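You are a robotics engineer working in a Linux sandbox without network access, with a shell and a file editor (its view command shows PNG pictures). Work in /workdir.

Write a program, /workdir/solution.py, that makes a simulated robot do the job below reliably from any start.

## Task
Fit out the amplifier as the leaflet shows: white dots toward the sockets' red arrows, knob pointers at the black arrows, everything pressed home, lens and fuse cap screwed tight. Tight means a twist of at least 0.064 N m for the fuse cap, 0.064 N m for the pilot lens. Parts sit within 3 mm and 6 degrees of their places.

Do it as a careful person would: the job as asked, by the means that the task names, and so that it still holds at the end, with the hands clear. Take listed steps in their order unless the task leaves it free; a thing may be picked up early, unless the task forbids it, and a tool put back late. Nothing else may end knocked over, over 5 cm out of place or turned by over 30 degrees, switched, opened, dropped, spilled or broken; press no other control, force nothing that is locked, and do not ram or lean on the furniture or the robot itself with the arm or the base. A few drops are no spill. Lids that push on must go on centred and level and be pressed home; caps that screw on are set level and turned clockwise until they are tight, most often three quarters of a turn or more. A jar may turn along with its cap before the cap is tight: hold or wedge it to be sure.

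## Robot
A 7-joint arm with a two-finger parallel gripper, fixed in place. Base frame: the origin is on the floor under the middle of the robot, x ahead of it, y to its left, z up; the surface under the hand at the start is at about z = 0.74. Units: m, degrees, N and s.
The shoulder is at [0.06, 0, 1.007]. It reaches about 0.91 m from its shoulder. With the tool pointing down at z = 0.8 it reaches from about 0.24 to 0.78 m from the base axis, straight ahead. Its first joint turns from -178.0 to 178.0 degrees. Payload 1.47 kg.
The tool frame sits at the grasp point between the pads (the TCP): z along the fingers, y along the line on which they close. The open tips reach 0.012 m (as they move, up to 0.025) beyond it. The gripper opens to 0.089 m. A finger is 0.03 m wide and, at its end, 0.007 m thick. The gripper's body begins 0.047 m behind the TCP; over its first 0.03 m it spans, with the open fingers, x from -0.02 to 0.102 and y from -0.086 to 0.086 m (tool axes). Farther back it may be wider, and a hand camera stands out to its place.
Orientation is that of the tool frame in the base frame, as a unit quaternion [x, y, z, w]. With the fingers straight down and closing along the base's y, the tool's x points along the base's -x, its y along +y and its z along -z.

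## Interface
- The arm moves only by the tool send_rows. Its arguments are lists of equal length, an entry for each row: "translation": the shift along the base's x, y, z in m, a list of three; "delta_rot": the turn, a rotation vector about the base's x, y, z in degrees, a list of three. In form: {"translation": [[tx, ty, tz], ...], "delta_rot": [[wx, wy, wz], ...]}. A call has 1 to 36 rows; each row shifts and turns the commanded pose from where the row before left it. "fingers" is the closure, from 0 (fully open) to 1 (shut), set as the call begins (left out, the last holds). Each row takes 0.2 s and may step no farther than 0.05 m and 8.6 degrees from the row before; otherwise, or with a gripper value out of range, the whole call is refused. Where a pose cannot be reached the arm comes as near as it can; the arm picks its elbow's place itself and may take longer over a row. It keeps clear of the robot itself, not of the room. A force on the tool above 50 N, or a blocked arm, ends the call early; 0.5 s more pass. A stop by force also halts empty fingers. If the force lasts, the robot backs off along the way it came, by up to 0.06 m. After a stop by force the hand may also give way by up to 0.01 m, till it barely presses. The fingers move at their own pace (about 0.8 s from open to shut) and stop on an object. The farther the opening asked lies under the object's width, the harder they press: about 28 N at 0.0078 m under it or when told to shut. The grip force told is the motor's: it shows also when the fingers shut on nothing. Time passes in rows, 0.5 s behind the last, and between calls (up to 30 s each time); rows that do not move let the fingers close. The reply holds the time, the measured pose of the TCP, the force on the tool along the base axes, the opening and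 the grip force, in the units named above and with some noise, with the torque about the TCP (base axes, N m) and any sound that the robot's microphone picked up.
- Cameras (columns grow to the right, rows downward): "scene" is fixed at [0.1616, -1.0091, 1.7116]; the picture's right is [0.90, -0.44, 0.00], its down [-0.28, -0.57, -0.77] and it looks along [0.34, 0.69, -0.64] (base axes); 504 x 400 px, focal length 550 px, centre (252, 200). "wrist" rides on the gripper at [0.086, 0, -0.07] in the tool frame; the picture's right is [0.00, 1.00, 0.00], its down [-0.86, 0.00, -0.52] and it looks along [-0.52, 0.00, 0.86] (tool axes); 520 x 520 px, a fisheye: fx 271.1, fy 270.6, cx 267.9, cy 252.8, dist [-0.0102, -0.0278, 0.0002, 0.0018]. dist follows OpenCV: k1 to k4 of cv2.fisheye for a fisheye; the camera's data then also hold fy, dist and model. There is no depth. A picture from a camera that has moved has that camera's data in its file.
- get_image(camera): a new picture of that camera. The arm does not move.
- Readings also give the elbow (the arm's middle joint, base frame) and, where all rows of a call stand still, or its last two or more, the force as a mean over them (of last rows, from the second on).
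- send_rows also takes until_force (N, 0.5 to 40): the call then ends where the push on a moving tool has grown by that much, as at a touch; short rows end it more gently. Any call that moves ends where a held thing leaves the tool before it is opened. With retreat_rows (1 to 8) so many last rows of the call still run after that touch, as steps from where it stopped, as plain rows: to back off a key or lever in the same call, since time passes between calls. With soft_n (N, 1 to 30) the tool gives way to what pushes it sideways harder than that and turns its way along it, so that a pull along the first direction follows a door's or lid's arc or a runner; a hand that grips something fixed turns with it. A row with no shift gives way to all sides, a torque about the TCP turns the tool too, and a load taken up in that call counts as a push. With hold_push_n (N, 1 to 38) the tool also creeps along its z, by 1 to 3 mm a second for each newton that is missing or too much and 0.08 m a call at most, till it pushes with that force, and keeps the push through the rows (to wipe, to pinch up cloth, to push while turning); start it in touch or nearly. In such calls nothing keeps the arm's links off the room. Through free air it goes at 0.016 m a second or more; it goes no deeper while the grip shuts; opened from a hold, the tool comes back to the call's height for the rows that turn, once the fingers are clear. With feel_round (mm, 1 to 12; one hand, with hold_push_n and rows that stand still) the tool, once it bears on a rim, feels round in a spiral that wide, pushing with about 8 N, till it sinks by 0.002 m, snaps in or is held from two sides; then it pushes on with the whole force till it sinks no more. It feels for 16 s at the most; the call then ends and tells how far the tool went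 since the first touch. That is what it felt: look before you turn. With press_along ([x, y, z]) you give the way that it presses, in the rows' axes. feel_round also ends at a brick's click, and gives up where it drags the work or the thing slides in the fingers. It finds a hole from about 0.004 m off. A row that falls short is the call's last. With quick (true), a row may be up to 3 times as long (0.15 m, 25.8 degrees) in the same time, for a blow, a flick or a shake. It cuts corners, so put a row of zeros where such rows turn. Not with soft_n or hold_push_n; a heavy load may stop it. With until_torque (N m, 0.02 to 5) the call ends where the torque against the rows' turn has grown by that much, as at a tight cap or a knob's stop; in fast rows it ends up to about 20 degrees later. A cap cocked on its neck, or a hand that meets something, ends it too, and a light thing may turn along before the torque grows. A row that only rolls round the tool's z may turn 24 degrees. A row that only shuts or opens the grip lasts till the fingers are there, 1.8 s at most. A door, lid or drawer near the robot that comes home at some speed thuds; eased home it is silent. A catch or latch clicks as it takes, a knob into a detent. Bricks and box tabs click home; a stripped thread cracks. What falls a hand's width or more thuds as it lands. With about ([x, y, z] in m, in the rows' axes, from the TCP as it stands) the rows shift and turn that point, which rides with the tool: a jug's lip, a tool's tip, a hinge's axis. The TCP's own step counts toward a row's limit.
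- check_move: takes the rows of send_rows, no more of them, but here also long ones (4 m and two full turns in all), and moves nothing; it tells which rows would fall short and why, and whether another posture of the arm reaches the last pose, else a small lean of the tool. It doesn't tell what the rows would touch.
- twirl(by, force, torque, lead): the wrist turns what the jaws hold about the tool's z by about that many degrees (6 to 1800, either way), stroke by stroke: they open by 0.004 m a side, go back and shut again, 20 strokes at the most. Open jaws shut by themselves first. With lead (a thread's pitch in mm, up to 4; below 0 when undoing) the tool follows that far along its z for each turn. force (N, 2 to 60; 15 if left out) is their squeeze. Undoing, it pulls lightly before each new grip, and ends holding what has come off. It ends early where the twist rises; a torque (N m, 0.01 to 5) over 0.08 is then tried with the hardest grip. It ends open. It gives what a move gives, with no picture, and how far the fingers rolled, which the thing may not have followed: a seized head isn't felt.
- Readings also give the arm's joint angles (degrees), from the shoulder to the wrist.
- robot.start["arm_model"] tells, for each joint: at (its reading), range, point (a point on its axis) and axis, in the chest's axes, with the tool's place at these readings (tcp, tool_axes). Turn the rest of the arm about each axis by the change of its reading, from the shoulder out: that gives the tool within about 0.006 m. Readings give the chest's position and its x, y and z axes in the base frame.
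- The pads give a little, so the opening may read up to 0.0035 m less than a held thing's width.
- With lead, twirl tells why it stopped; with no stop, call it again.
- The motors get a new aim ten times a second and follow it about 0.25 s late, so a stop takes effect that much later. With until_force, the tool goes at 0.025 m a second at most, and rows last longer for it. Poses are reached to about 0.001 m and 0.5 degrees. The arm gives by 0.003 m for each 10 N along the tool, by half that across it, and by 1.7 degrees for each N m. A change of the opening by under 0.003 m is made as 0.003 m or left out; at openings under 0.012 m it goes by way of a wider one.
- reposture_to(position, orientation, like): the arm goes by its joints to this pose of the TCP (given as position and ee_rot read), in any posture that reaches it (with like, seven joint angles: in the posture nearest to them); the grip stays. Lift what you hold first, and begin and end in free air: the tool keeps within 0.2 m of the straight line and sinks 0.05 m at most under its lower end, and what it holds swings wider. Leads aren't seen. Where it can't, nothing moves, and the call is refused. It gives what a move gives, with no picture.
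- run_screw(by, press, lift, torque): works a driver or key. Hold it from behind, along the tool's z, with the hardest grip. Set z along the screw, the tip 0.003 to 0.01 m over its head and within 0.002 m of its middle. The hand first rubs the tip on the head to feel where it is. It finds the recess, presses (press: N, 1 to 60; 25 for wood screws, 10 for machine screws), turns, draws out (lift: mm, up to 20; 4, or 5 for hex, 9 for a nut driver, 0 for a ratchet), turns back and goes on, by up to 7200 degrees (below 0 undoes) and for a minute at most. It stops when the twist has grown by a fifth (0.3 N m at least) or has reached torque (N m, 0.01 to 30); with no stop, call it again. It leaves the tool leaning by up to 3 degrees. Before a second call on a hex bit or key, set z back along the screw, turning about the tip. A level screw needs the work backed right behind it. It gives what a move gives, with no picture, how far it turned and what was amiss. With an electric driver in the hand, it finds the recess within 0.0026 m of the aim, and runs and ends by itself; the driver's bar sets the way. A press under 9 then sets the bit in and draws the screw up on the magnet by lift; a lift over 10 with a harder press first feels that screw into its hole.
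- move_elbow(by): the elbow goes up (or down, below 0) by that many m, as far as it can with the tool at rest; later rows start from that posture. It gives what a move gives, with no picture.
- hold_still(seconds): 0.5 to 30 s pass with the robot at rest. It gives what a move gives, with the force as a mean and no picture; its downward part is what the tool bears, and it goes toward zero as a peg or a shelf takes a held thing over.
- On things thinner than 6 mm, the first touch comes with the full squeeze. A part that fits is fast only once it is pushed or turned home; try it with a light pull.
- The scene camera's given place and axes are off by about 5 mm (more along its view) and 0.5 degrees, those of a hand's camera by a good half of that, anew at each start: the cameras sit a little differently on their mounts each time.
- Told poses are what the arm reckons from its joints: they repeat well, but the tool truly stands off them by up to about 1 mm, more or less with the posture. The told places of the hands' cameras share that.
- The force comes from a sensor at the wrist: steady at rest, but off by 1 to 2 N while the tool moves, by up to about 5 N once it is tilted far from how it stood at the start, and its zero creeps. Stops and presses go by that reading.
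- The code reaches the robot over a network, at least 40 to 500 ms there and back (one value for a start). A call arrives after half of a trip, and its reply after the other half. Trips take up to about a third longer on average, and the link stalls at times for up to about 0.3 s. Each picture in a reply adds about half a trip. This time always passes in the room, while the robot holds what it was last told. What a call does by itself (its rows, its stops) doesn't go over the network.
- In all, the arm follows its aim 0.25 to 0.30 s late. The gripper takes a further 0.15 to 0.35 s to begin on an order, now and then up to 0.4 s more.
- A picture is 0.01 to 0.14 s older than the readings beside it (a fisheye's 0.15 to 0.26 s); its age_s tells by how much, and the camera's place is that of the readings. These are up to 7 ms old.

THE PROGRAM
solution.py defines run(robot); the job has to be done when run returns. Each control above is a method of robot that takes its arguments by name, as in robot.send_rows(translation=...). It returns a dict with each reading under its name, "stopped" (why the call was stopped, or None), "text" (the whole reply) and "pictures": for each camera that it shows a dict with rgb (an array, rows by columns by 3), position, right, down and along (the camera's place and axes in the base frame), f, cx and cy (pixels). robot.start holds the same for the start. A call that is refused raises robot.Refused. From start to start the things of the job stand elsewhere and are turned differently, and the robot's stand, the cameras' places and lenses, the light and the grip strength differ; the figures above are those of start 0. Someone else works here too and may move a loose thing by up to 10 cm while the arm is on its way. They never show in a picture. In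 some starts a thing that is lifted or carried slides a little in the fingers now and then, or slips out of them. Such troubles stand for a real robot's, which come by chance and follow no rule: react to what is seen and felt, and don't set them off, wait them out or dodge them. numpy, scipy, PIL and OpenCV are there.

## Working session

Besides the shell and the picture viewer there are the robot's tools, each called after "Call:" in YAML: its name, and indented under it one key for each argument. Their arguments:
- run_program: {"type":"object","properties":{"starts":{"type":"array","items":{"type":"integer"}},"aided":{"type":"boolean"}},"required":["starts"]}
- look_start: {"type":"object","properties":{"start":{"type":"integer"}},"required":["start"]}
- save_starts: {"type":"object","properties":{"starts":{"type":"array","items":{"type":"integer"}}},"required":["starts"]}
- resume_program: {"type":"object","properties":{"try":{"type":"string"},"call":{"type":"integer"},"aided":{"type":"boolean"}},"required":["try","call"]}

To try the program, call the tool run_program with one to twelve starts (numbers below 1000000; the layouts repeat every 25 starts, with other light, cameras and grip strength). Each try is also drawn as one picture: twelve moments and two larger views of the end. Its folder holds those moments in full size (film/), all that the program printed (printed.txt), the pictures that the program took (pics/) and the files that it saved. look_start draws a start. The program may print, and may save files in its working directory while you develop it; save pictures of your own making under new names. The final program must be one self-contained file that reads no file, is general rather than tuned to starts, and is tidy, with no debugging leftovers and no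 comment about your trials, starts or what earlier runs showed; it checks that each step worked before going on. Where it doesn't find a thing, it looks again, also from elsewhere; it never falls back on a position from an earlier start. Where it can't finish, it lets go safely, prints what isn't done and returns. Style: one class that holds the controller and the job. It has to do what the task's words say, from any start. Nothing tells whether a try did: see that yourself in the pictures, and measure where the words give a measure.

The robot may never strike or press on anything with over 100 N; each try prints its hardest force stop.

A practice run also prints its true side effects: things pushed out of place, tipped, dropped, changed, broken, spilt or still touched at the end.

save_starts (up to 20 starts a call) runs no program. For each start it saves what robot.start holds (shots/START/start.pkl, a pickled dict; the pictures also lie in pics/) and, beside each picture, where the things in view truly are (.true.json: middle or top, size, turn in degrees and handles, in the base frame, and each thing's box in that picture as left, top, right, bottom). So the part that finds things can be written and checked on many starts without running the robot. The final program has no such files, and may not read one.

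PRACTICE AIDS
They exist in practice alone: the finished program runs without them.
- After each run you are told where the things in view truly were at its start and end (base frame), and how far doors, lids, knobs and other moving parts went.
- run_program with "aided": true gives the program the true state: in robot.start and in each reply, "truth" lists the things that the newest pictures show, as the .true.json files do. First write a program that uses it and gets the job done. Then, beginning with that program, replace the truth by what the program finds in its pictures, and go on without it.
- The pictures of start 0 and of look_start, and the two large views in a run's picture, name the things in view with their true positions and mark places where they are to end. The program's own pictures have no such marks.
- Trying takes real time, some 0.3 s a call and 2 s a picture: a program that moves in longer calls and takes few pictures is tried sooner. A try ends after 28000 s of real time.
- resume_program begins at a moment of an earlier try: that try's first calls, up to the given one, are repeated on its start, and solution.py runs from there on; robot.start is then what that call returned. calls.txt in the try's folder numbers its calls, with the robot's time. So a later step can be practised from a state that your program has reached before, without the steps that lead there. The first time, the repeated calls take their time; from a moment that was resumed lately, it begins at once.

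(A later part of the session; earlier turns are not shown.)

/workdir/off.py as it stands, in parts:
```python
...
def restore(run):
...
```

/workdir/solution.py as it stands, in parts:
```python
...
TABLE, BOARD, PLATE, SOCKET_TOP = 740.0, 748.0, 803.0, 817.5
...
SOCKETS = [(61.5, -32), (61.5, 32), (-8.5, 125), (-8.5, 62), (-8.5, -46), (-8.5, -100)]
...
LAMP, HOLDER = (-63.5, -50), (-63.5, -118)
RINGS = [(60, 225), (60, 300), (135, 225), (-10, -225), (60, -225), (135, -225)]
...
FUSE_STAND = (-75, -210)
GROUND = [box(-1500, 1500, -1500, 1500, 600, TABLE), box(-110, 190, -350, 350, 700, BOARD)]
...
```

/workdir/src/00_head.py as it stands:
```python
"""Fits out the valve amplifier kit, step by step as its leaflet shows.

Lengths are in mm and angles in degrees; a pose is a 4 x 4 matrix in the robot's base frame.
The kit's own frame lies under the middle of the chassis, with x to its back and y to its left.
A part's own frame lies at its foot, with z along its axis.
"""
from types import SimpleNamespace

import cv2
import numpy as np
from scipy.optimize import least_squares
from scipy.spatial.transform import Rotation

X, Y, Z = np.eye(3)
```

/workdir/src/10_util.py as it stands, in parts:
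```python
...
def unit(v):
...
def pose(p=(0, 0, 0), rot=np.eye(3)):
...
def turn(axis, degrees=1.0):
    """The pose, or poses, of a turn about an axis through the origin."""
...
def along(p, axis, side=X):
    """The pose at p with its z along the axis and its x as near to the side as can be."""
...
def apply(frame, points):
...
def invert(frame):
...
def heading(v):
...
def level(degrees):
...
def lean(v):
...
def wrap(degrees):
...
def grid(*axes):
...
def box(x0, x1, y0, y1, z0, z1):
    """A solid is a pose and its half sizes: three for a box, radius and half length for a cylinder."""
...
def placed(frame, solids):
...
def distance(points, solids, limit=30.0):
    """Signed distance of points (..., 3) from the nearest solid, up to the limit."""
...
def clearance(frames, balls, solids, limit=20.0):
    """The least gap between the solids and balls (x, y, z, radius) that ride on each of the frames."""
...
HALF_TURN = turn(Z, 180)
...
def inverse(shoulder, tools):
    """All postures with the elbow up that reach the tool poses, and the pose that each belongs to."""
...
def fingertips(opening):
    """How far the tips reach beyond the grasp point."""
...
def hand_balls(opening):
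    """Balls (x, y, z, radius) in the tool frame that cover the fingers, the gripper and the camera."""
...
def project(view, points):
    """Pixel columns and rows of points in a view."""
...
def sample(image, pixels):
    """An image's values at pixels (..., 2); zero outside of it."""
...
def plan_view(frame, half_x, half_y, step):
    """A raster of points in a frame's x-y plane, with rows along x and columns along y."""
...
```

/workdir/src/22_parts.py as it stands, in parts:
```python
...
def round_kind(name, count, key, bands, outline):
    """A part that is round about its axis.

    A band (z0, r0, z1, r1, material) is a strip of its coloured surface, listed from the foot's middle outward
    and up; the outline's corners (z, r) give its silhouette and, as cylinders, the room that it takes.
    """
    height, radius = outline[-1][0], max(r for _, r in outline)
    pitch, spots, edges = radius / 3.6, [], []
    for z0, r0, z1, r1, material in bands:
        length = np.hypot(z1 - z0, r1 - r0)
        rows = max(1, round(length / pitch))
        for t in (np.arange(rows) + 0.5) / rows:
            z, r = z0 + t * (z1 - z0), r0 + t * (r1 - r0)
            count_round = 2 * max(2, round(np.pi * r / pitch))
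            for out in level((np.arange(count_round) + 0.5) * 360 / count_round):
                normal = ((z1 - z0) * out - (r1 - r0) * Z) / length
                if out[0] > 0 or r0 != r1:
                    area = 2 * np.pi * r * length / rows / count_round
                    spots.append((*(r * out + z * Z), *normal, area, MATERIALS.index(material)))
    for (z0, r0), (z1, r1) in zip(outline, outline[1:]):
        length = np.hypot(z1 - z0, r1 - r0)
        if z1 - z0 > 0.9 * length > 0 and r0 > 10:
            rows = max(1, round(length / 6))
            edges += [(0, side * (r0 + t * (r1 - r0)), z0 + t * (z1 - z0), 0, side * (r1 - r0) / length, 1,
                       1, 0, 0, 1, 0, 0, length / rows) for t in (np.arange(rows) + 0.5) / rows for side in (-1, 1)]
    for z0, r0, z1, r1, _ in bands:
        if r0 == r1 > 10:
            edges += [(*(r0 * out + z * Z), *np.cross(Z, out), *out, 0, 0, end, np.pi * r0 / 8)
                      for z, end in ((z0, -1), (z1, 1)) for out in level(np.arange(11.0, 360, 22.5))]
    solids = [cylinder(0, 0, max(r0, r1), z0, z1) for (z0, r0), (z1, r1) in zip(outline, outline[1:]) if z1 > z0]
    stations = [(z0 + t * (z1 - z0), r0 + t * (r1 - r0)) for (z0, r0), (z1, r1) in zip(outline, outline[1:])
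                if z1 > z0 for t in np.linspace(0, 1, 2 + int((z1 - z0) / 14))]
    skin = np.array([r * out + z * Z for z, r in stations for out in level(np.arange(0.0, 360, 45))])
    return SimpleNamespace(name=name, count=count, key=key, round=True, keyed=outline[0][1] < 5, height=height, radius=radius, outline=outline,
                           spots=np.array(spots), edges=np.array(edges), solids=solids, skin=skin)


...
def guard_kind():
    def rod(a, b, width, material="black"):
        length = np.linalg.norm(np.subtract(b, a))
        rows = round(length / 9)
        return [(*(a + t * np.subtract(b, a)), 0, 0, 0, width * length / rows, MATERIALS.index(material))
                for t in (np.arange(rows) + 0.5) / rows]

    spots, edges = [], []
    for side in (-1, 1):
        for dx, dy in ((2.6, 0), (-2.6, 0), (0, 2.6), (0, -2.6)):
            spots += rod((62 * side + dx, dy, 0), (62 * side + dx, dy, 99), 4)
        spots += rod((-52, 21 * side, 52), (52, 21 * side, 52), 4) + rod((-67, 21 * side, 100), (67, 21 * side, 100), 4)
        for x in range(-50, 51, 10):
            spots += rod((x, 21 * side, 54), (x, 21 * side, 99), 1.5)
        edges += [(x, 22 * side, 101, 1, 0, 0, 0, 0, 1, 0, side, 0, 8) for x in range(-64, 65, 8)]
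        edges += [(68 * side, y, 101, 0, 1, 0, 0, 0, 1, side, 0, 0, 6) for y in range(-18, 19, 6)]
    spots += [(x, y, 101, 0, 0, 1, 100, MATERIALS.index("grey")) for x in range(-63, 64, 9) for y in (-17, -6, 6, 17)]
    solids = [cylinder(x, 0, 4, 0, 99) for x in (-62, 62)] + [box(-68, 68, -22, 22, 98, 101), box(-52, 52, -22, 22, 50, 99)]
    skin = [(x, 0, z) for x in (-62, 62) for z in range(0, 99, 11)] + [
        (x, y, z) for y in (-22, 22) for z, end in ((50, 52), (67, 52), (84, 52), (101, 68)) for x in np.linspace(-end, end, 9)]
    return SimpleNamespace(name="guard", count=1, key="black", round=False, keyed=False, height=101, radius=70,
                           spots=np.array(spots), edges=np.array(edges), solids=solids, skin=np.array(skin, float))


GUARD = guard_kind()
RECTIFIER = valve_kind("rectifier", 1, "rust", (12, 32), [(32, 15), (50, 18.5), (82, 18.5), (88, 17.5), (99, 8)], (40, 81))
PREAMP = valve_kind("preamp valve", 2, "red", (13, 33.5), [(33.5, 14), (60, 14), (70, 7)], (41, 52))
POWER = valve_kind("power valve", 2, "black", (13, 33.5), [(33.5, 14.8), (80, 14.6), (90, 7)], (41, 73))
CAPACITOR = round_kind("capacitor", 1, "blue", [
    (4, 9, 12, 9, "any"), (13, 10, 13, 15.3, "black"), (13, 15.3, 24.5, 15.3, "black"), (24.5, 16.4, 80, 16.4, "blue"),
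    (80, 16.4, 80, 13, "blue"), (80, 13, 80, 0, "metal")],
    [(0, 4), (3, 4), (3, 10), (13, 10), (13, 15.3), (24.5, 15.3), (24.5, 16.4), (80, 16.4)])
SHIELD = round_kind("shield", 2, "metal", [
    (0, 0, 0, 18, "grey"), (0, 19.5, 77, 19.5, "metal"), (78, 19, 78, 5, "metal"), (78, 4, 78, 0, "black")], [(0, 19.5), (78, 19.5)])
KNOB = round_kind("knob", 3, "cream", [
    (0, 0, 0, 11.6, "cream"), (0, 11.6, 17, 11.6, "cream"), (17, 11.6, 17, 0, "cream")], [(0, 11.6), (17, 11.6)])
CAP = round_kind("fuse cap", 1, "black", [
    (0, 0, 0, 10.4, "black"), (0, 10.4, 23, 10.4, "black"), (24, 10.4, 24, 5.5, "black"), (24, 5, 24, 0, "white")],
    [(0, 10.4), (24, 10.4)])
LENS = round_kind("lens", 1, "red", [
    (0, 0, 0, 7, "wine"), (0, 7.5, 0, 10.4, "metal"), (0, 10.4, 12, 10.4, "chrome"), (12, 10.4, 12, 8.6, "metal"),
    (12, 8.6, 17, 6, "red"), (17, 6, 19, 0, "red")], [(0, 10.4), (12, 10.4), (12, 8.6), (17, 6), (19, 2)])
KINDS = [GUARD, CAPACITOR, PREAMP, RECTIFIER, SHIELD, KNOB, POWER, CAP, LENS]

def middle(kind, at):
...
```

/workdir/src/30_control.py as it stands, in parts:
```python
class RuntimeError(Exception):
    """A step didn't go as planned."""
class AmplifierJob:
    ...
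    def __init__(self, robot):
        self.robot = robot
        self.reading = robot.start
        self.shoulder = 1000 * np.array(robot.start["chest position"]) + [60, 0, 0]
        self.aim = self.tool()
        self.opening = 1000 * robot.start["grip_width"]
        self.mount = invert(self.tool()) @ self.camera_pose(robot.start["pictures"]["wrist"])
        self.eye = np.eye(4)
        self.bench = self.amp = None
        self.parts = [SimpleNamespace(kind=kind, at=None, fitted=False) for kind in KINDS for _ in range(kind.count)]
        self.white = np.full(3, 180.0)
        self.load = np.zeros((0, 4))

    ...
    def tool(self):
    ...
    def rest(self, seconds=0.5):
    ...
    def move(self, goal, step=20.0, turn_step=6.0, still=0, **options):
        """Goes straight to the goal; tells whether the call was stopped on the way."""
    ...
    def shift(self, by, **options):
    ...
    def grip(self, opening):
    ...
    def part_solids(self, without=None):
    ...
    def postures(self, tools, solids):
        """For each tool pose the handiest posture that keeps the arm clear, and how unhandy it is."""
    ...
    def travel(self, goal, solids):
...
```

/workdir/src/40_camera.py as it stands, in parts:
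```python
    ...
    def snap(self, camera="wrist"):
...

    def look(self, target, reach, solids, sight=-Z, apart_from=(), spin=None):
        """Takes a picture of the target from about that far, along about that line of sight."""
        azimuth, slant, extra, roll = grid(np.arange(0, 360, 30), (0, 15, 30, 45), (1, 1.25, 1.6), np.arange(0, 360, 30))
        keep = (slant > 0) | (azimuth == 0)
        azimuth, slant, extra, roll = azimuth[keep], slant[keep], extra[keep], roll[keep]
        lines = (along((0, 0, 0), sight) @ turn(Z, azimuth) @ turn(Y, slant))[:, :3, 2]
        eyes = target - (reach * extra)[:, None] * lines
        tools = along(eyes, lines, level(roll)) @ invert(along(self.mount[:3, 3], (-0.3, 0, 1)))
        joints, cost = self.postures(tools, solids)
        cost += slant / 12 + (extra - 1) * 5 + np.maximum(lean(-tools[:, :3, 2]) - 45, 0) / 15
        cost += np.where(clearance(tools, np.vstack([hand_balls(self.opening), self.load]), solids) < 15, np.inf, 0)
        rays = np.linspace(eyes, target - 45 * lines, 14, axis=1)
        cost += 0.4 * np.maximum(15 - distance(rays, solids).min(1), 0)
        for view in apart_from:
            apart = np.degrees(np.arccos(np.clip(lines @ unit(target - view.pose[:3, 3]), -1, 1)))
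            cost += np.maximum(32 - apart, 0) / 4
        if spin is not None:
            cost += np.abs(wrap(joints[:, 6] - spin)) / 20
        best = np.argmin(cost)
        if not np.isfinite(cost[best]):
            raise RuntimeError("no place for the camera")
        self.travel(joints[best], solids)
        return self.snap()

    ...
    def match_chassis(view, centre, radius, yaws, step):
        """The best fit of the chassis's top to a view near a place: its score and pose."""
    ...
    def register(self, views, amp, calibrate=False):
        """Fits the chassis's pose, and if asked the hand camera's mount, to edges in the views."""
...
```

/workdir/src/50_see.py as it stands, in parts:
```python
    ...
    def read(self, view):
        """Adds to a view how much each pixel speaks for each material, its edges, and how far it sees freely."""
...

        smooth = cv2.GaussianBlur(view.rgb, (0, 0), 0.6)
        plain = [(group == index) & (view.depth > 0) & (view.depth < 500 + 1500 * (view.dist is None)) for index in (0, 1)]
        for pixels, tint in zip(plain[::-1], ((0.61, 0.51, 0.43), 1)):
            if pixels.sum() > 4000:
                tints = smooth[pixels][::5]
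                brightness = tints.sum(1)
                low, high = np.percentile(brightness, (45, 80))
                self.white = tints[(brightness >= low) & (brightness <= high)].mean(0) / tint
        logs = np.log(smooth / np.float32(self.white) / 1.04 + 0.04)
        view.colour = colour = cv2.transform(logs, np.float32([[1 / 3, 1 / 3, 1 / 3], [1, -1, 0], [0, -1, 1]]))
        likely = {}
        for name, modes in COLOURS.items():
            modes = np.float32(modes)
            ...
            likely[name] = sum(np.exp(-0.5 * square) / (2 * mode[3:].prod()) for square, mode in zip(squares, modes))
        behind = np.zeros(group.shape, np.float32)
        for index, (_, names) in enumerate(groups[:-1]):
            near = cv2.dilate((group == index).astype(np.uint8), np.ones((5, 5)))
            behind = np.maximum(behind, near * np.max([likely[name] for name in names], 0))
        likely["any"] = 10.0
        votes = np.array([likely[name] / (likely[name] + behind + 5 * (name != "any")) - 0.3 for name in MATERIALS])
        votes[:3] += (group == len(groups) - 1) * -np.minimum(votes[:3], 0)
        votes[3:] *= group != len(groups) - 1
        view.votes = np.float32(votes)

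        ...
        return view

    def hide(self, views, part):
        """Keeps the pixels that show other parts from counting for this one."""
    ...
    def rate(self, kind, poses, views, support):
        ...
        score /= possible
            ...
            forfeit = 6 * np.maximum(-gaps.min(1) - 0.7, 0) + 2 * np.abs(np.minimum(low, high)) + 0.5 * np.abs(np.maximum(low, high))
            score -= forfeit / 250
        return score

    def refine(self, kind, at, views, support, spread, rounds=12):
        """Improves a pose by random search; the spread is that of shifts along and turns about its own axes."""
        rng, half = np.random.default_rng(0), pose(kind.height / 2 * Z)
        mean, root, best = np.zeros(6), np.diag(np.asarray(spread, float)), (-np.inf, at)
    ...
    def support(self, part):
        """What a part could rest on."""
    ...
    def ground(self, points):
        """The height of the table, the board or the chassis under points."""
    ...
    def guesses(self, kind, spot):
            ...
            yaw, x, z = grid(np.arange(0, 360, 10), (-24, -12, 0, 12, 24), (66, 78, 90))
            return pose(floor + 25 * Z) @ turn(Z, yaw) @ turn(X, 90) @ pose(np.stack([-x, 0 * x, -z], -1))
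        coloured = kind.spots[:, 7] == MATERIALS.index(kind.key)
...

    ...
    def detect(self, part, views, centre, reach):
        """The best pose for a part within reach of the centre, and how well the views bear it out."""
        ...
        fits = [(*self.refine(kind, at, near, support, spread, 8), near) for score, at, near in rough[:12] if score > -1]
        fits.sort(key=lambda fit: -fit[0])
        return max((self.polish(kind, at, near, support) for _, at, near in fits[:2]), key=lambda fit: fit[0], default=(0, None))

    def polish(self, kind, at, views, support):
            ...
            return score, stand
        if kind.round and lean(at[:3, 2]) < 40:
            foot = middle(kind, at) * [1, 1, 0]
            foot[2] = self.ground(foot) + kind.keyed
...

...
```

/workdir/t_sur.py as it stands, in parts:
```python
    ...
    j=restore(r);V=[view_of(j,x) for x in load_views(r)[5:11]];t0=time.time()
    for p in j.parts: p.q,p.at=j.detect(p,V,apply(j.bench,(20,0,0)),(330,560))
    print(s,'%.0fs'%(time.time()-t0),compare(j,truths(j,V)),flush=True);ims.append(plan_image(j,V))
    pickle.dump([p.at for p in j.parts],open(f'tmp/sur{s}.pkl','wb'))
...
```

View /workdir/tmp/a.png

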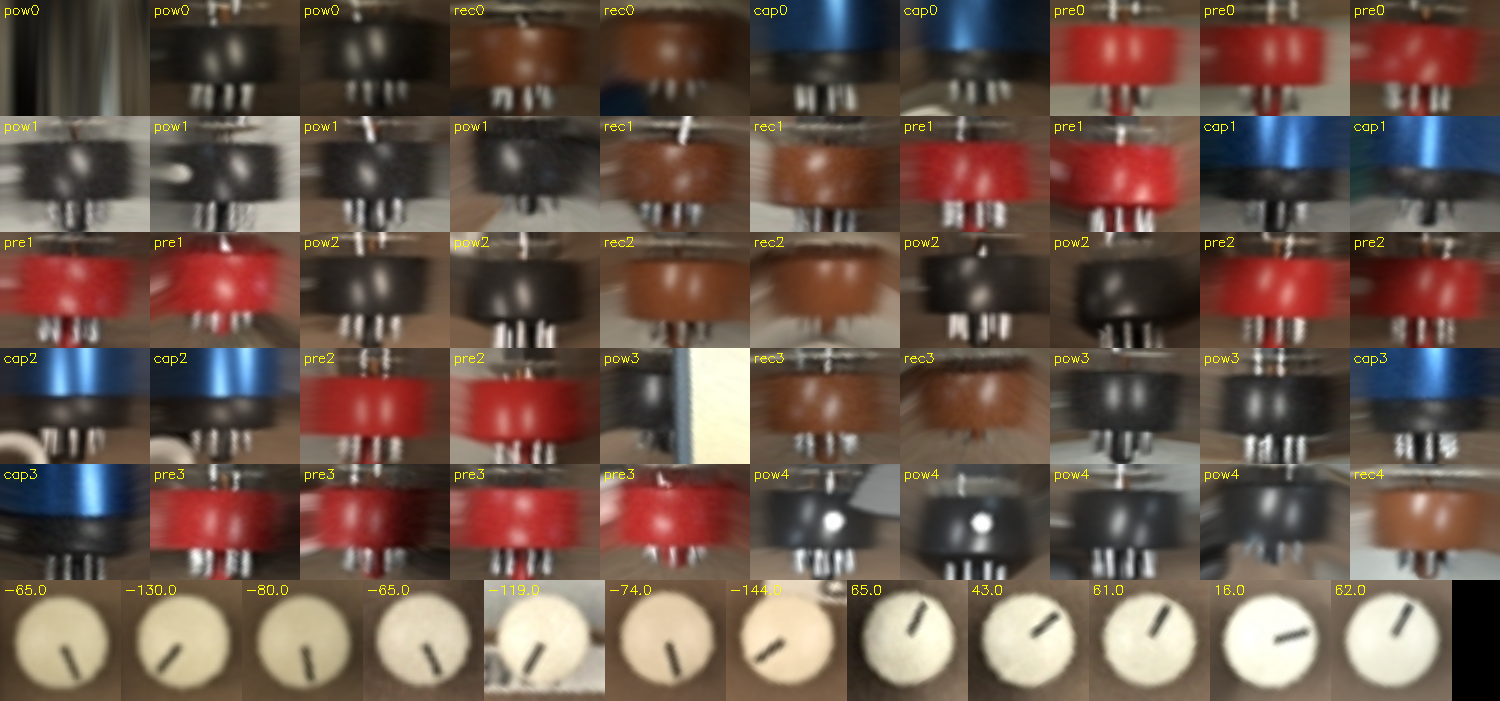

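```bash
cd /workdir && python3 - <<'E'
s=open('src/22_parts.py').read()
s=s.replace('''KINDS = [GUARD, CAPACITOR, PREAMP, RECTIFIER, SHIELD, KNOB, POWER, CAP, LENS]''','''FUSE = round_kind("fuse", 1, "metal", [
    (0, 3, 6, 3, "chrome"), (6, 2.8, 26, 2.8, "any"), (26, 3, 32, 3, "chrome"), (32, 3, 32, 0, "metal")], [(0, 3), (32, 3)])
KINDS = [GUARD, CAPACITOR, PREAMP, RECTIFIER, SHIELD, KNOB, POWER, CAP, LENS, FUSE]''')
s=s.replace('keyed=outline[0][1] < 5,','keyed=outline[0][1] < radius / 2,')
s=s.replace('pitch, spots, edges = radius / 3.6, [], []','pitch, spots, edges = max(radius / 3.6, 2), [], []')
s=s.replace('> 0 and r0 > 10:','> 0 and r0 > 0.7 * radius:').replace('if r0 == r1 > 10:','if r0 == r1 > 0.7 * radius:')
open('src/22_parts.py','w').write(s)
E
cat > src/24_holds.py <<'E'


def find_holds(kind, width, frame, marks, enough, anchors, pitches):
    """Tool poses in a part's frame that close the fingers along a frame's y, their widths and their forfeits.

    The marks in that frame's x-z plane are where the pads can bear; so many of them are enough for a firm hold.
    """
    anchor, pitch, flip, pad = grid(range(len(anchors)), pitches, (0, 180), range(4))
    corner = np.where(np.sin(np.radians(2 * pitch + 1)) * (90 - flip) > 0, 1, -1)
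    side, depth = np.array([(0, 8), (0, 14), (7, 7), (10, 5)])[pad.astype(int)].T
    tip = fingertips(width)
    tools = (pose(np.array(anchors)[anchor.astype(int)]) @ turn(Y, 180 + pitch) @ turn(Z, flip)
             @ pose(np.stack([-corner * side, 0 * side, depth - tip], -1)))
    x, _, z = np.moveaxis(apply(invert(tools), marks), -1, 0)
    bearing = np.clip(np.min([15 - np.abs(x), tip - 1 - z, z - tip + 36], 0) / 4, 0, 1)
    firm = bearing.sum(1) / enough
    tools = frame @ tools
    lever = np.linalg.norm(apply(tools, (0, 0, tip - 10)) - 0.55 * kind.height * Z, axis=1)
    forfeits = (4 * np.maximum(1 - firm, 0) + lever / 70 + side / 25
                + 2 * np.maximum(-clearance(tools, hand_balls(width), kind.solids) - 0.8, 0))
    keep = (firm > 0.55) & (clearance(tools, hand_balls(kind.opening), kind.solids) > 1) & ((side == 0) | (pitch % 90 > 0))
    return tools[keep], np.full(keep.sum(), width), forfeits[keep]


def resting(kind, turns):
    """The poses in which a part, turned so, rests on a floor with its middle over the origin."""
    poses = turns @ pose(-kind.height / 2 * Z)
    return pose(-apply(poses, kind.skin)[..., 2].min(-1)[..., None] * Z) @ poses


def set_handling(kind, width, barrel, anchors, tilt):
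    """Adds to a round kind the ways to hold it by its barrel and the poses in which it lies."""
    marks = np.arange(*barrel, 1.0)[:, None] * Z
    kind.opening = width + (8 if width > 10 else 12)
    kind.holds, kind.widths, kind.forfeits = find_holds(
        kind, width, np.eye(4), marks, min(19, 0.65 * len(marks)), np.outer(anchors, Z), np.arange(0, 181, 15))
    kind.rolls = turn(Z, np.arange(0, 360, 15))
    kind.rests = resting(kind, turn(Z, np.arange(0, 360, 30)) @ turn(Y, -tilt))


def set_guard_handling(kind):
    """The guard is held across its barred sides, or between its top and its lower rails."""
    kind.opening = 60
    x, z = grid(np.arange(-50, 51, 5), np.arange(52, 101, 4))
    sides = find_holds(kind, 44, np.eye(4), np.stack([x, 0 * x, z], -1), 20,
                       [(x, 0, z) for x in (-40, -20, 0, 20, 40) for z in (76, 88)], np.arange(-120, 121, 15))
    x, z = grid(np.arange(-51, 52), (-21, 21))
    rails = find_holds(kind, 51, pose((0, 0, 75.5)) @ turn(X, 90), np.stack([x, 0 * x, z], -1), 19,
                       [(x, 0, z) for x in (-30, -15, 0, 15, 30) for z in (-18, 18)], np.arange(0, 360, 15))
    kind.holds, kind.widths, kind.forfeits = (np.concatenate(pair) for pair in zip(sides, rails))
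    kind.rolls = turn(Z, np.array([0, 180]))
    kind.rests = resting(kind, (turn(Z, np.arange(0, 360, 30))[:, None] @ np.array([turn(X, 90), turn(Y, 90)])).reshape(-1, 4, 4))


set_handling(RECTIFIER, 37, (50, 85), (62, 72), 86)
set_handling(CAPACITOR, 32.8, (25, 80), (38, 52, 66), 90)
set_handling(PREAMP, 28, (34, 61), (40, 50), 93)
set_handling(POWER, 29.6, (14, 81), (30, 52, 68), 91)
set_handling(SHIELD, 39, (0, 78), (20, 42, 64), 90)
set_handling(KNOB, 23.2, (0, 17), (10.5, 13), 90)
set_handling(CAP, 20.8, (0, 24), (12, 17), 90)
set_handling(LENS, 20.8, (0, 12), (6, 9.8), 90)
set_handling(FUSE, 6, (0, 32), (27,), 90)
set_guard_handling(GUARD)
E
cat > src/60_plan.py <<'E'

    # ------------------------------------------------------------------------------ planning holds

    def ease(self, tools, opening, solids):
        """How awkward it is to bring the open hand to each of the tool poses and away again; inf where it can't."""
        shape, tools = tools.shape[:-2], tools.reshape(-1, 4, 4)
        slant, balls = lean(-tools[:, :3, 2]), hand_balls(opening)
        cost, live = np.full(len(tools), np.inf), np.flatnonzero(slant < 78)
        cost[live] = self.postures(tools[live], solids)[1] + (slant[live] / 60) ** 2
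        gap, margin = np.full(len(tools), 5.0), 3.0 * (balls[:, 2] < -30)
        for back, up in ((0, 0), (12, 0), (28, 0), (STANDOFF, 0), (0, 18), (0, 40)):
            live = np.flatnonzero(np.isfinite(cost))
            if len(live):
                frames = pose(up * Z) @ tools[live] @ pose(-back * Z)
                gap[live] = np.minimum(gap[live], clearance(frames, balls + np.outer(margin, (0, 0, 0, 1)), solids, 5.0))
                cost[gap < self.least_gap] = np.inf
        return (cost + 0.12 * (5 - gap) ** 2).reshape(shape)

    def posture(self, tool, near):
        """The posture for a tool pose that is nearest to another."""
        joints = inverse(self.shoulder, tool[None])[0]
        apart = np.abs(joints - near).max(1)
        if not (apart < 50).any():
            raise RuntimeError("a place is out of the arm's reach")
        return joints[apart.argmin()]

    def approach(self, tool, standoff, solids):
        """Goes to the standoff pose in a posture from which the tool pose is easily reached."""
        joints, cost = self.postures(tool[None], solids)
        if not np.isfinite(cost[0]):
            raise RuntimeError("a place is out of the arm's reach")
        self.travel(self.posture(standoff, joints[0]), solids)

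    def table_spots(self, part, count):
        """Handy places on the bare table."""
        solids = [solid for solid in self.solids(part) if solid[1][0] < 1000]
        spots = self.bare[distance(self.bare + 10 * Z, solids, 80) > 20 + part.kind.height / 2]
        reach = np.linalg.norm((spots - self.shoulder)[:, :2], axis=1)
        cost = np.abs(reach - 470) + np.linalg.norm(spots - self.amp[:3, 3] - PLATE * Z, axis=1) / 3 - distance(spots + 10 * Z, solids, 90)
        chosen = []
        for spot in spots[np.argsort(cost)]:
            if len(chosen) < count and all(np.linalg.norm(spot - other) > 130 for other in chosen):
                chosen.append(spot)
        return pose(np.reshape(chosen, (-1, 3)))

    def plan_hop(self, part, goals, forfeits, solids):
        """The next hop that brings a part toward any of the goals, by way of the table where one hold won't do."""
        kind = part.kind
        starts = part.at @ kind.rolls
        rests = (self.table_spots(part, 3)[:, None] @ kind.rests).reshape(-1, 4, 4)
        take, put, lay = (self.ease(poses[:, None] @ kind.holds, kind.opening, solids) for poses in (starts, goals, rests))
        ends = put = put + forfeits
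        for _ in range(2):
            onward = (lay + ends.min(0) + kind.forfeits).min(1) + HOP
            ends = np.vstack([put, lay + onward[:, None]])
        total = take.min(0) + ends.min(0) + kind.forfeits
        hold = total.argmin()
        end = ends[:, hold].argmin()
        return SimpleNamespace(cost=total[hold], hold=hold, start=starts[take[:, hold].argmin()],
                               end=np.concatenate([goals, rests])[end], final=end < len(goals))

    def plan_fit(self, part, goal, solids):
        """The hop that takes a standing part to its place, turned just so."""
        kind = part.kind
        starts, ends = part.at @ kind.rolls, goal @ kind.rolls
        take, put = (self.ease(poses[:, None] @ kind.holds, kind.opening, solids) for poses in (starts, ends))
        total = take + put + 2 * kind.forfeits + lean(-kind.holds[:, :3, 2]) / 15
        roll, hold = np.unravel_index(total.argmin(), total.shape)
        return SimpleNamespace(cost=total.min(), hold=hold, start=starts[roll], end=ends[roll], final=True)
E
python3 - <<'E'
s=open('/workdir/src/00_head.py').read()
s=s.replace('X, Y, Z = np.eye(3)\n','X, Y, Z = np.eye(3)\nSTANDOFF = 50.0  # how far back the hand waits before it closes in on a part\nHOP = 3.0  # the forfeit for laying a part down and taking it anew\n')
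open('/workdir/src/00_head.py','w').write(s)
s=open('/workdir/src/30_control.py').read()
s=s.replace('        self.white =','        self.bare = np.zeros((0, 3))\n        self.least_gap = 0.8\n        self.white =')
open('/workdir/src/30_control.py','w').write(s)
s=open('/workdir/src/50_see.py').read()
s=s.replace('''        likely["any"] = 10.0
''','''        likely["any"] = 10.0
        for name in ("cream", "white", "metal", "chrome"):
            likely[name] += 600 * (smooth.max(2) > 250) * (smooth.min(2) > 200)
''')
s=s.replace('''        behind = np.zeros(group.shape, np.float32)
''','''        glare = np.float32(600) * ((smooth.max(2) > 250) & (smooth.min(2) > 200))
        for name in ("cream", "white", "metal", "chrome", "gold"):
            likely[name] += glare * (2 if name == "cream" else 1)
        view.bare = np.float32((group == 0) & (likely["table"] > 20))
        behind = np.zeros(group.shape, np.float32)
''').replace('''        for name in ("cream", "white", "metal", "chrome"):
            likely[name] += 600 * (smooth.max(2) > 250) * (smooth.min(2) > 200)
''','')
s=s.replace('''            score -= forfeit / 250
''','''            score -= forfeit / 250
            if kind.round:
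                centre = middle(kind, poses)
                raised = centre[:, 2] - self.ground(centre) - kind.radius
                score -= 0.008 * np.clip(raised - 4, 0, 20) * (lean(poses[:, :3, 2]) > 20)
''')
s=s.replace('''        fits.sort(key=lambda fit: -fit[0])
''','''        fits.sort(key=lambda fit: distance(middle(kind, fit[1])[None], placed(self.bench, GROUND[1:]), 200)[0] / 1200 - fit[0])
        fits = [fit for fit in fits if np.linalg.norm(middle(kind, fit[1]) - middle(kind, fits[0][1])) < 60]
''')
s=s.replace('''            return pose(floor + 25 * Z) @ turn(Z, yaw) @ turn(X, 90) @ pose(np.stack([-x, 0 * x, -z], -1))''',
'''            lying = turn(Z, yaw) @ turn(X, 90) @ pose(np.stack([-x, 0 * x, -z], -1))
            return pose(floor + 25 * Z) @ lying''')
s+='''
    def survey(self):
        """Looks over the bench for the parts that aren't fitted yet, and for bare places on the table."""
        solids = self.solids() + placed(self.bench, [box(-500, 500, -600, 600, 600, 855)])
        views = [self.look(apply(self.bench, (x, y, BOARD)), 310, solids)
                 for x, y in ((-110, 0), (-110, 290), (160, 290), (170, 0), (150, -280), (-110, -280))]
        self.take_stock(views)

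    def take_stock(self, views):
        loose = [part for part in self.parts if not part.fitted]
        for part in loose:
            part.at = None
        for part in loose:
            if part.kind is FUSE:
                part.at = self.bench @ pose((*FUSE_STAND, BOARD + 1))
                continue
            part.quality, at = self.detect(part, views, apply(self.bench, (20, 0, 0)), (330, 560))
            part.at = at if part.quality > 0.25 else None
        x0, x1, y0, y1 = TABLE_TOP
        x, y = grid(np.arange(x0 + 110, x1 - 100, 30), np.arange(y0 + 110, 520, 30))
        spots = apply(self.bench, np.stack([x, y, TABLE + 0 * x], -1))
        discs = spots[:, None] + np.vstack([radius * level(np.arange(0.0, 360, 15)) for radius in (15, 30, 45, 60)])
        bare = np.max([sample(view.bare * view.mask, project(view, discs)) for view in views], 0)
        self.bare = spots[bare.mean(1) > 0.97]
'''
open('/workdir/src/50_see.py','w').write(s)
s=open('/workdir/t_sur.py').read()
s=s.replace("    for p in j.parts: p.q,p.at=j.detect(p,V,apply(j.bench,(20,0,0)),(330,560))\n","    j.take_stock(V);pickle.dump(j.bare,open(f'tmp/bare{s}.pkl','wb'));print(len(j.bare),apply(invert(j.bench),j.table_spots(j.parts[1],3)[:,:3,3])[:,:2].round().tolist(),end=' ')\n").replace('p.q<','p.quality<').replace(',p.q))',',p.quality))')
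open('/workdir/t_sur.py','w').write(s)
E
python3 -c "
from off import *
for k in KINDS: print(k.name,len(k.holds),k.forfeits.min().round(2),np.median(k.forfeits).round(2),len(k.spots),len(k.edges))"
python3 t_sur.py 0,1,2,3,4,7 > tmp/o1 & python3 t_sur.py 9,10,13,14,15,18; wait; cat tmp/o1
```

```text
guard 1844 0.23 0.65 312 48
capacitor 232 0.03 0.29 241 86
preamp valve 156 0.05 0.98 143 46
rectifier 144 0.05 0.27 134 56
shield 214 0.02 0.33 232 58
knob 178 0.01 0.1 147 38
power valve 226 0.01 0.29 163 54
fuse cap 156 0.0 0.07 180 40
lens 180 0.01 0.11 146 36
fuse 64 0.1 0.37 82 106
164 [[-195.0, 375.0], [-195.0, -315.0], [-195.0, -165.0]] 9 14s []
145 [[-165.0, 435.0], [-195.0, -105.0], [-255.0, -345.0]] 10 15s ['pream e12 t2/0 q0.66', 'lens e4 t0/27 q0.64']
163 [[-225.0, 285.0], [-195.0, -345.0], [-195.0, 135.0]] 13 13s ['shiel e7 t92/90 q0.59']
160 [[315.0, 315.0], [135.0, -435.0], [45.0, 435.0]] 14 14s ['guard e15 t86/87 q0.56', 'shiel e2 t81/100 q0.33', 'power e4 t6/0 q0.75']
155 [[-225.0, 285.0], [-195.0, -315.0], [-195.0, 105.0]] 15 12s []
164 [[-225.0, 285.0], [-165.0, -405.0], [-195.0, 135.0]] 18 13s []
167 [[-195.0, -315.0], [-195.0, 375.0], [-195.0, -165.0]] 0 14s ['lens e4 t0/27 q0.71']
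152 [[-195.0, -135.0], [-195.0, 15.0], [-135.0, 435.0]] 1 13s ['shiel e2 t99/80 q0.60', 'shiel e3 t96/80 q0.52']
166 [[-195.0, -285.0], [-225.0, 345.0], [-195.0, -135.0]] 2 13s ['knob e5 t0/32 q0.62', 'lens e545 t91/139 q0.61']
156 [[-225.0, -165.0], [-195.0, -15.0], [-195.0, 135.0]] 3 13s ['shiel e8 t91/90 q0.37']
147 [[-195.0, -135.0], [-195.0, 15.0], [-75.0, 435.0]] 4 13s ['pream e4 t80/93 q0.79']
156 [[-225.0, -405.0], [-255.0, 375.0], [-195.0, 225.0]] 7 13s []
```

```bash
cd /workdir && cat > src/55_marks.py <<'E'

    def locate(self, part):
        """Looks closely at a loose part from two sides, and at its neighbours; searches the bench if it is gone."""
        kind = part.kind
        for attempt in range(3):
            if attempt or part.at is None:
                self.survey()
            if part.at is None:
                continue
            target, solids, reach = middle(kind, part.at), self.solids(), 150 + kind.height / 2
            views = [self.look(target, reach, solids, -Z + 0.6 * (kind.keyed and lean(part.at[:3, 2]) < 20) * unit(target * [1, 1, 0]))]
            views.append(self.look(target, reach, solids, apart_from=views))
            for radius in (15 + kind.height / 2, 150):
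                quality, at = self.detect(part, views, target, (radius, radius))
                if quality > kind.least:
                    break
            else:
                continue
            part.at = at
            if np.linalg.norm(middle(kind, at) - target) < 40:
                self.follow_neighbours(part, views)
                return views
            return self.locate(part)
        raise RuntimeError(f"the {kind.name} wasn't found")

    def follow_neighbours(self, part, views):
        for other in self.parts:
            if other is not part and other.at is not None and not other.fitted and other.kind is not FUSE:
                centre = middle(other.kind, other.at)
                if np.linalg.norm(centre - middle(part.kind, part.at)) < 50 + other.kind.height / 2 + part.kind.height / 2:
                    quality, at = self.detect(other, views, centre, (40, 40))
                    if quality > other.kind.least and np.linalg.norm(middle(other.kind, at) - centre) < 50:
                        other.at = at

    def dot_in(self, view, part):
        """The heading of a standing valve's white dot, if the view shows it, and the heading that it is seen from."""
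        at = self.refine(part.kind, part.at, [self.read(view)], None, (0.7, 0.7, 0, 0, 0, 0))[1]
        at = along(at[:3, 3], at[:3, 2], view.pose[:3, 3] - at[:3, 3])
        height, angle = np.meshgrid(np.arange(10, 36.1, 0.4), np.arange(-75, 75.1, 1.5), indexing="ij")
        band = sample(view.rgb / np.float32(self.white), project(view, apply(at, 15.5 * level(angle) + height[..., None] * Z))).min(2)
        y, x = np.mgrid[-11:12, -11:12] * 0.4
        disc, ring = np.hypot(x, y) < 2.2, (np.hypot(x, y) > 3.7) & (np.hypot(x, y) < 4.6)
        inner = cv2.erode(band, disc.astype(np.uint8))
        outer = cv2.filter2D(band, -1, np.float32(ring / ring.sum()))
        contrast = (inner - outer) / (outer + 0.15) * (np.abs(height - part.kind.dot) < 4) * (np.abs(angle) < 58)
        i, j = np.unravel_index(contrast.argmax(), contrast.shape)
        facing = heading(at[:3, 0])
        self.dbg = band, contrast.max(), height[i, j]
        if contrast[i, j] < 0.25:
            return None, facing
        near = np.hypot(height - height[i, j], (angle - angle[i, j]) * 0.27) < 4.2
        weight = np.clip(band - (inner[i, j] + outer[i, j]) / 2, 0, inner[i, j] - outer[i, j]) * near
        return facing + np.average(angle, weights=weight), facing

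    def find_dot(self, part):
        """Looks round a standing valve and turns its pose so that x points to its white dot."""
        solids, foot = self.solids(), part.at[:3, 3]
        headings, seen = np.arange(0, 360, 10), []
        side = heading(self.shoulder - foot)
        for _ in range(7):
            view = self.look(foot + part.kind.dot * Z + 15 * level(side), 150, solids, -level(side) - 1.1 * Z, aims=WIDE_AIMS)
            dot, facing = self.dot_in(view, part)
            if dot is not None and (abs(wrap(dot - facing)) < 28 or abs(wrap(dot - side)) < 8):
                part.at = along(foot, part.at[:3, 2], level(dot))
                return
            seen += [facing, side]
            unseen = np.abs(wrap(headings[:, None] - np.array(seen))).min(1)
            side = dot if dot is not None else headings[np.minimum(unseen, 90).argmax()]
        raise RuntimeError(f"the {part.kind.name}'s dot wasn't seen")

    @staticmethod
    def pointer_in(view, at):
        """The heading of the dark line on a standing knob."""
        frame = pose(apply(at, KNOB.height * Z))
        points = plan_view(frame, 10, 10, 0.25)
        top, offset = sample(view.rgb.sum(2), project(view, points)), (points - frame[:3, 3])[..., :2]
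        inside = np.linalg.norm(offset, axis=-1) < 10
        light, darkest = np.median(top[inside]), np.percentile(top[inside], 1)
        if darkest > 0.8 * light:
            raise RuntimeError("a knob's pointer wasn't seen")
        dark = np.clip(0.6 * light + 0.4 * darkest - top, 0, None) * inside
        centre = (dark[..., None] * offset).sum((0, 1)) / dark.sum()
        return heading(centre)

    def check_chassis(self):
        """Measures the chassis's place anew, since it stands loose."""
        view = self.look(apply(self.amp, (-55, 0, PLATE)), 215, self.solids())
        try:
            amp = self.register([view], self.amp)[0]
        except RuntimeError:
            rough = self.match_chassis(view, self.amp[:2, 3], 120, heading(self.amp[:, 0]) + np.arange(-20, 21, 2), 2)[1]
            amp = self.register([view], pose(self.amp[2, 3] * Z) @ rough)[0]
        amp[2, 3] = self.amp[2, 3]
        for part in self.parts:
            if part.fitted:
                part.at = amp @ invert(self.amp) @ part.at
        self.amp = amp
E
cat > src/70_skills.py <<'E'

    # ------------------------------------------------------------------------------ skills

    def take(self, part, hop):
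        """Grips a part as planned and lifts it."""
        kind, hold, width = part.kind, part.kind.holds[hop.hold], part.kind.widths[hop.hold]
        tool = hop.start @ hold
        standoff = tool @ pose(-STANDOFF * Z)
        self.grip(kind.opening)
        self.approach(tool, standoff, self.solids())
        self.confirm(part)
        if self.move(tool, step=5, until_force=7):
            if np.linalg.norm((self.tool() - tool)[:3, 3]) > 3.5:
                self.move(standoff)
                raise RuntimeError(f"the fingers met something on their way to the {kind.name}")
            self.shift(1.5 * Z)
        self.grip(max(width - 9, 0))
        if abs(self.width() + 1 - width) > 4.5:
            self.grip(kind.opening)
            self.move(standoff)
            raise RuntimeError(f"the fingers missed the {kind.name}")
        self.in_hand = pose((invert(self.tool()) @ tool)[:3, 3] * [1, 0, 1]) @ invert(hold)
        self.held, self.held_width, part.at = part, self.width(), None
        self.load = np.c_[apply(self.in_hand, kind.skin), np.full(len(kind.skin), 2.0)]
        self.shift(40 * Z, step=8)
        self.check_hold()

    def confirm(self, part):
        """Makes sure from the standoff that a part still lies where it was seen."""
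        view = self.snap()
        self.hide([view], part)
        quality, at = self.refine(part.kind, part.at, [view], self.support(part), (2, 2, 2, 2, 2, 0))
        self.dbg = quality, middle(part.kind, at) - middle(part.kind, part.at)

    def check_hold(self):
        if self.width() < self.held_width - 3:
            name = self.held.kind.name
            self.held, self.load = None, np.zeros((0, 4))
            raise RuntimeError(f"the {name} slipped out of the fingers")

    def above(self, goal):
        """How far the held part is above a pose."""
        return (self.tool() @ self.in_hand - goal)[2, 3]

    def lower(self, goal, entry):
        """Carries the held part over a pose and lowers it till it touches, which it may from the entry height on."""
        tool = goal @ invert(self.in_hand)
        self.approach(tool, pose((entry + 28) * Z) @ tool, self.solids())
        self.check_hold()
        if not self.move(pose((entry + 4) * Z) @ tool, step=5, until_force=5):
            self.move(pose(-4 * Z) @ tool, step=1.2, until_force=4)
        self.check_hold()
        return self.above(goal)

    def feel_in(self, goal, force, width=4):
        self.move(self.aim, still=3, hold_push_n=force, feel_round=width, press_along=[0, 0, -1])
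        return self.above(goal)

    def let_go(self, at):
        """Opens the fingers round the held part, which is then at that pose, and draws back."""
        part = self.held
        self.grip(part.kind.opening)
        part.at, self.held, self.load = at, None, np.zeros((0, 4))
        self.move(self.aim @ pose(-STANDOFF * Z), step=10)

    def press(self, point, force):
        """Presses on a point from above with the shut fingertips; tells how high they came to rest."""
        solids = [solid for solid in self.solids() if distance(point[None] - 2 * Z, [solid])[0] > 0]
        tools = along(point + (fingertips(0) + 2) * Z, -Z, level(np.arange(0, 360, 15)))
        tool = tools[self.ease(tools, 0, solids).argmin()]
        self.grip(0)
        self.approach(tool, pose(25 * Z) @ tool, self.solids())
        if not self.move(tool, step=5, until_force=5):
            self.move(pose(-8 * Z) @ tool, step=1, until_force=3)
        self.move(pose(-25 * Z) @ tool, step=1, until_force=force)
        height = self.tool()[2, 3] - fingertips(0)
        self.move(pose(25 * Z) @ tool, step=10)
        return height
E
cat > src/80_job.py <<'E'

    # ------------------------------------------------------------------------------ the job

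    def stands(self, part, solids):
        """Poses in which a part can stand and be taken from above, and what each hold of it there forfeits."""
        kind = part.kind
        if kind.keyed:
            places = self.bench @ pose([(x, y, BOARD + 1) for x, y in RINGS])
            column = np.array([(0, 0, z, kind.radius) for z in range(32, 130, 10)])
            places = places[clearance(places, column, self.part_solids(part)) > 3]
        else:
            places = self.table_spots(part, 3)
        goals = places[:, None] @ kind.rolls
        straight = kind.holds[lean(-kind.holds[:, :3, 2]) < 1]
        onward = self.ease(goals[:, ::3, None] @ straight, kind.opening, solids).min(2)
        forfeits = np.minimum(onward, 4).mean(1) + np.where(np.isfinite(onward).any(1), 0, np.inf)
        return goals.reshape(-1, 4, 4), np.repeat(forfeits, len(kind.rolls))[:, None]

    def stand_up(self, part):
        """Brings a part to stand straight: a valve in a ring, anything else on level ground."""
        for _ in range(6):
            views = self.locate(part)
            if lean(part.at[:3, 2]) < 8:
                return views
            solids = self.solids(part)
            hop = self.plan_hop(part, *self.stands(part, solids), solids)
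            if not np.isfinite(hop.cost):
                raise RuntimeError(f"no way to take the {part.kind.name}")
            self.take(part, hop)
            if hop.final and part.kind.keyed:
                if self.lower(hop.end, 13) > 5 and self.feel_in(hop.end, 7) > 5:
                    raise RuntimeError(f"the {part.kind.name} didn't go into a ring")
            else:
                self.lower(hop.end, 4)
            self.let_go(hop.end)
        raise RuntimeError(f"the {part.kind.name} wouldn't stand")

    def plug_in(self, part, place):
        self.check_chassis()
        self.stand_up(part)
        self.find_dot(part)
        goal = self.amp @ pose((*place, 805.5)) @ HALF_TURN
        hop = self.plan_fit(part, goal, self.solids(part))
        self.take(part, hop)
        self.lower(goal, 13)
        if self.feel_in(goal, 18) > 8:
            raise RuntimeError(f"the {part.kind.name} didn't go into its socket")
        self.let_go(goal)
        part.fitted = True
        self.press(apply(goal, part.kind.height * Z), 33)
E
python3 - <<'E'
s=open('/workdir/src/40_camera.py').read()
a=s.index('    def look(');b=s.index('        for view in apart_from:')
s=s[:a]+'''    def look(self, target, reach, solids, sight=-Z, apart_from=(), spin=None, aims=((-0.3, 0, 1),)):
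        """Takes a picture of the target from about that far and along about that line of sight.

        The aims are the directions from the camera, in the tool's axes, in which the target may lie.
        """
        choices = grid(np.arange(0, 360, 30), (0, 15, 30, 45), (1, 1.25, 1.6), np.arange(0, 360, 30), range(len(aims)))
        azimuth, slant, extra, roll, aim = (choice[(choices[1] > 0) | (choices[0] == 0)] for choice in choices)
        lines = (along((0, 0, 0), sight) @ turn(Z, azimuth) @ turn(Y, slant))[:, :3, 2]
        eyes = target - (reach * extra)[:, None] * lines
        tools = along(eyes, lines, level(roll)) @ invert(along(self.mount[:3, 3], np.array(aims)[aim.astype(int)]))
        joints, cost = self.postures(tools, solids)
        cost += slant / 12 + (extra - 1) * 5 + np.maximum(lean(-tools[:, :3, 2]) - 45, 0) / 15 + 0.3 * (aim > 0)
        cost += np.where(clearance(tools, np.vstack([hand_balls(self.opening), self.load]), solids) < 15, np.inf, 0)
        rays = np.linspace(eyes, target - 45 * lines, 14, axis=1)
        cost += 0.4 * np.maximum(15 - distance(rays, solids).min(1), 0)
'''+s[b:]
open('/workdir/src/40_camera.py','w').write(s)
s=open('/workdir/src/00_head.py').read()
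s=s.replace('HOP =','WIDE_AIMS = ((-0.3, 0, 1), (0.1, 0, 1), (-0.25, 0.55, 1), (-0.25, -0.55, 1))\nHOP =')
open('/workdir/src/00_head.py','w').write(s)
s=open('/workdir/src/30_control.py').read()
s=s.replace('        self.load =','        self.held = self.in_hand = self.held_width = None\n        self.load =')
open('/workdir/src/30_control.py','w').write(s)
s=open('/workdir/src/22_parts.py').read()
s=s.replace('round=True, keyed','round=True, least=0.3 if name in ("shield", "knob") else 0.4, dot=19 if name == "capacitor" else 23,\n                           keyed').replace('round=False, keyed','round=False, least=0.4, keyed')
open('/workdir/src/22_parts.py','w').write(s)
s=open('/workdir/src/50_see.py').read()
s=s.replace('''        if kind.round and lean(at[:3, 2]) < 40:
''','''        rings = apply(self.bench, [(x, y, BOARD + 1) for x, y in RINGS])
        apart = np.linalg.norm(rings - at[:3, 3], axis=1)
        if kind.keyed and lean(at[:3, 2]) < 30 and apart.min() < 25:
            plumb = self.refine(kind, pose(rings[apart.argmin()]), views, None, (0.7, 0.7, 0, 0, 0, 0))
            tilted = self.refine(kind, plumb[1], views, None, (0.7, 0.7, 0, 1.5, 1.5, 0))
            return plumb if plumb[0] > tilted[0] - 0.04 else tilted
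        if kind.round and lean(at[:3, 2]) < 40:
''')
open('/workdir/src/50_see.py','w').write(s)
E
cat > t_plan.py <<'E'
from t_sur import *
def part_of(j,k): return [p for p in j.parts if p.kind is k and not p.fitted and p.at is not None]
for s in sys.argv[1].split(','):
    j=restore(f'runs/012_start{s}');j.bare=pickle.load(open(f'tmp/bare{s}.pkl','rb'));t0=time.time();o=[]
    for p,at in zip(j.parts,pickle.load(open(f'tmp/sur{s}.pkl','rb'))): p.at=at
    for k,pl in zip([RECTIFIER,CAPACITOR,PREAMP,PREAMP,POWER,POWER,SHIELD,SHIELD,GUARD,LENS],SOCKETS+SOCKETS[2:4]+[(-8,-73),LAMP]):
        p=part_of(j,k)[0];t=k.name[:3]
        for n in range(4):
            if lean(p.at[:3,2])<8 and k is not GUARD: break
            so=j.solids(p)
            hop=j.plan_hop(p,*(j.stands(p,so) if k.round else (j.amp@pose((-8,-73,804))@turn(Z,90)@k.rolls,0)),so)
            if not np.isfinite(hop.cost): t+=' NONE';break
            h=k.holds[hop.hold];t+=' %.1f/%d%s'%(hop.cost,lean(-(hop.start@h)[:3,2]),'>%d'%lean(-(hop.end@h)[:3,2]));p.at=hop.end
            if hop.final and k is GUARD: break
        p.at=j.amp@pose((*pl,805))@turn(Z,90);p.fitted=True;o.append(t)
    print(s,'%.0fs'%(time.time()-t0),' | '.join(o),flush=True)
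E
python3 t_plan.py 0,1,2,3,4,7 > tmp/o1 & python3 t_plan.py 9,10,13,14,15,18; wait; cat tmp/o1
```

```text
9 20s rec 4.4/17>75 | cap 5.7/20>75 | pre 7.3/27>60 | pre 7.5/24>75 | pow 4.4/15>75 | pow | shi 3.7/30>60 | shi 3.2/45>45 | gua 0.8/0>0 | len NONE
10 22s rec 3.1/23>60 | cap 8.1/14>0 3.1/30>60 | pre | pre | pow 7.0/1>1 3.2/16>75 | pow 4.1/45>45 | shi 3.8/29>60 | shi 2.7/46>45 | gua 0.8/0>0 | len
13 34s rec 3.9/24>60 | cap 8.8/28>30 3.3/30>60 | pre 7.4/1>3 3.5/63>30 | pre 3.8/28>60 | pow 4.1/60>30 | pow 5.7/21>75 | shi 6.7/14>15 2.8/30>60 | shi 4.2/34>60 | gua 8.3/59>30 2.5/45>45 | len
14 20s rec NONE | cap 4.1/45>45 | pre 7.8/12>12 3.8/18>75 | pre 6.8/23>75 | pow | pow NONE | shi 3.8/15>75 | shi 2.2/38>45 | gua 8.2/35>60 2.5/45>45 | len
15 20s rec 4.2/20>75 | cap 10.0/21>15 3.5/30>60 | pre 4.4/18>75 | pre | pow 7.8/12>14 3.6/16>75 | pow | shi 3.4/21>75 | shi 3.8/60>30 | gua 0.8/0>0 | len
18 31s rec 6.7/0>4 2.7/26>60 | cap 5.6/33>60 | pre 6.9/22>75 | pre 5.5/43>45 | pow 6.0/21>75 | pow 4.6/16>75 | shi 8.3/30>30 2.5/45>45 | shi 2.4/44>45 | gua 8.6/37>60 2.5/45>45 | len
0 27s rec 4.5/18>75 | cap 3.5/30>60 | pre NONE | pre 3.8/54>30 | pow 5.4/15>75 | pow | shi 2.6/29>60 | shi 6.6/6>15 2.7/30>60 | gua 9.0/44>45 2.5/45>45 | len
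1 26s rec 5.1/25>60 | cap NONE | pre 3.8/47>45 | pre 7.3/1>3 3.5/33>60 | pow 7.9/15>16 3.8/31>60 | pow 3.8/15>75 | shi 4.4/28>75 | shi 6.1/6>0 2.4/45>45 | gua 1.4/15>15 | len
2 26s rec 4.0/25>60 | cap 3.9/14>75 | pre 8.5/19>12 3.8/33>60 | pre NONE | pow 10.0/21>14 3.7/61>30 | pow 7.3/0>1 3.5/16>75 | shi 2.7/44>45 | shi 6.1/15>0 2.4/30>60 | gua 0.6/0>0 | len NONE
3 22s rec 7.7/31>75 | cap 7.4/0>0 3.4/30>60 | pre 5.8/32>60 | pre 11.1/19>12 4.0/33>60 | pow 7.7/0>1 3.7/61>30 | pow NONE | shi 7.0/15>15 2.8/30>60 | shi 3.0/45>45 | gua 1.5/15>15 | len 7.2/24>0
4 22s rec 7.0/6>4 2.6/41>45 | cap 3.6/14>75 | pre 3.2/35>60 | pre 7.8/18>3 3.6/63>30 | pow 4.2/68>30 | pow NONE | shi 3.1/45>45 | shi 3.2/15>75 | gua 1.6/15>15 | len NONE
7 24s rec 7.3/19>4 2.6/41>45 | cap 6.5/33>60 | pre 5.0/17>75 | pre | pow 3.2/58>45 | pow 7.1/0>1 3.3/61>30 | shi 4.8/21>75 | shi 2.5/30>60 | gua 0.8/0>0 | len
```

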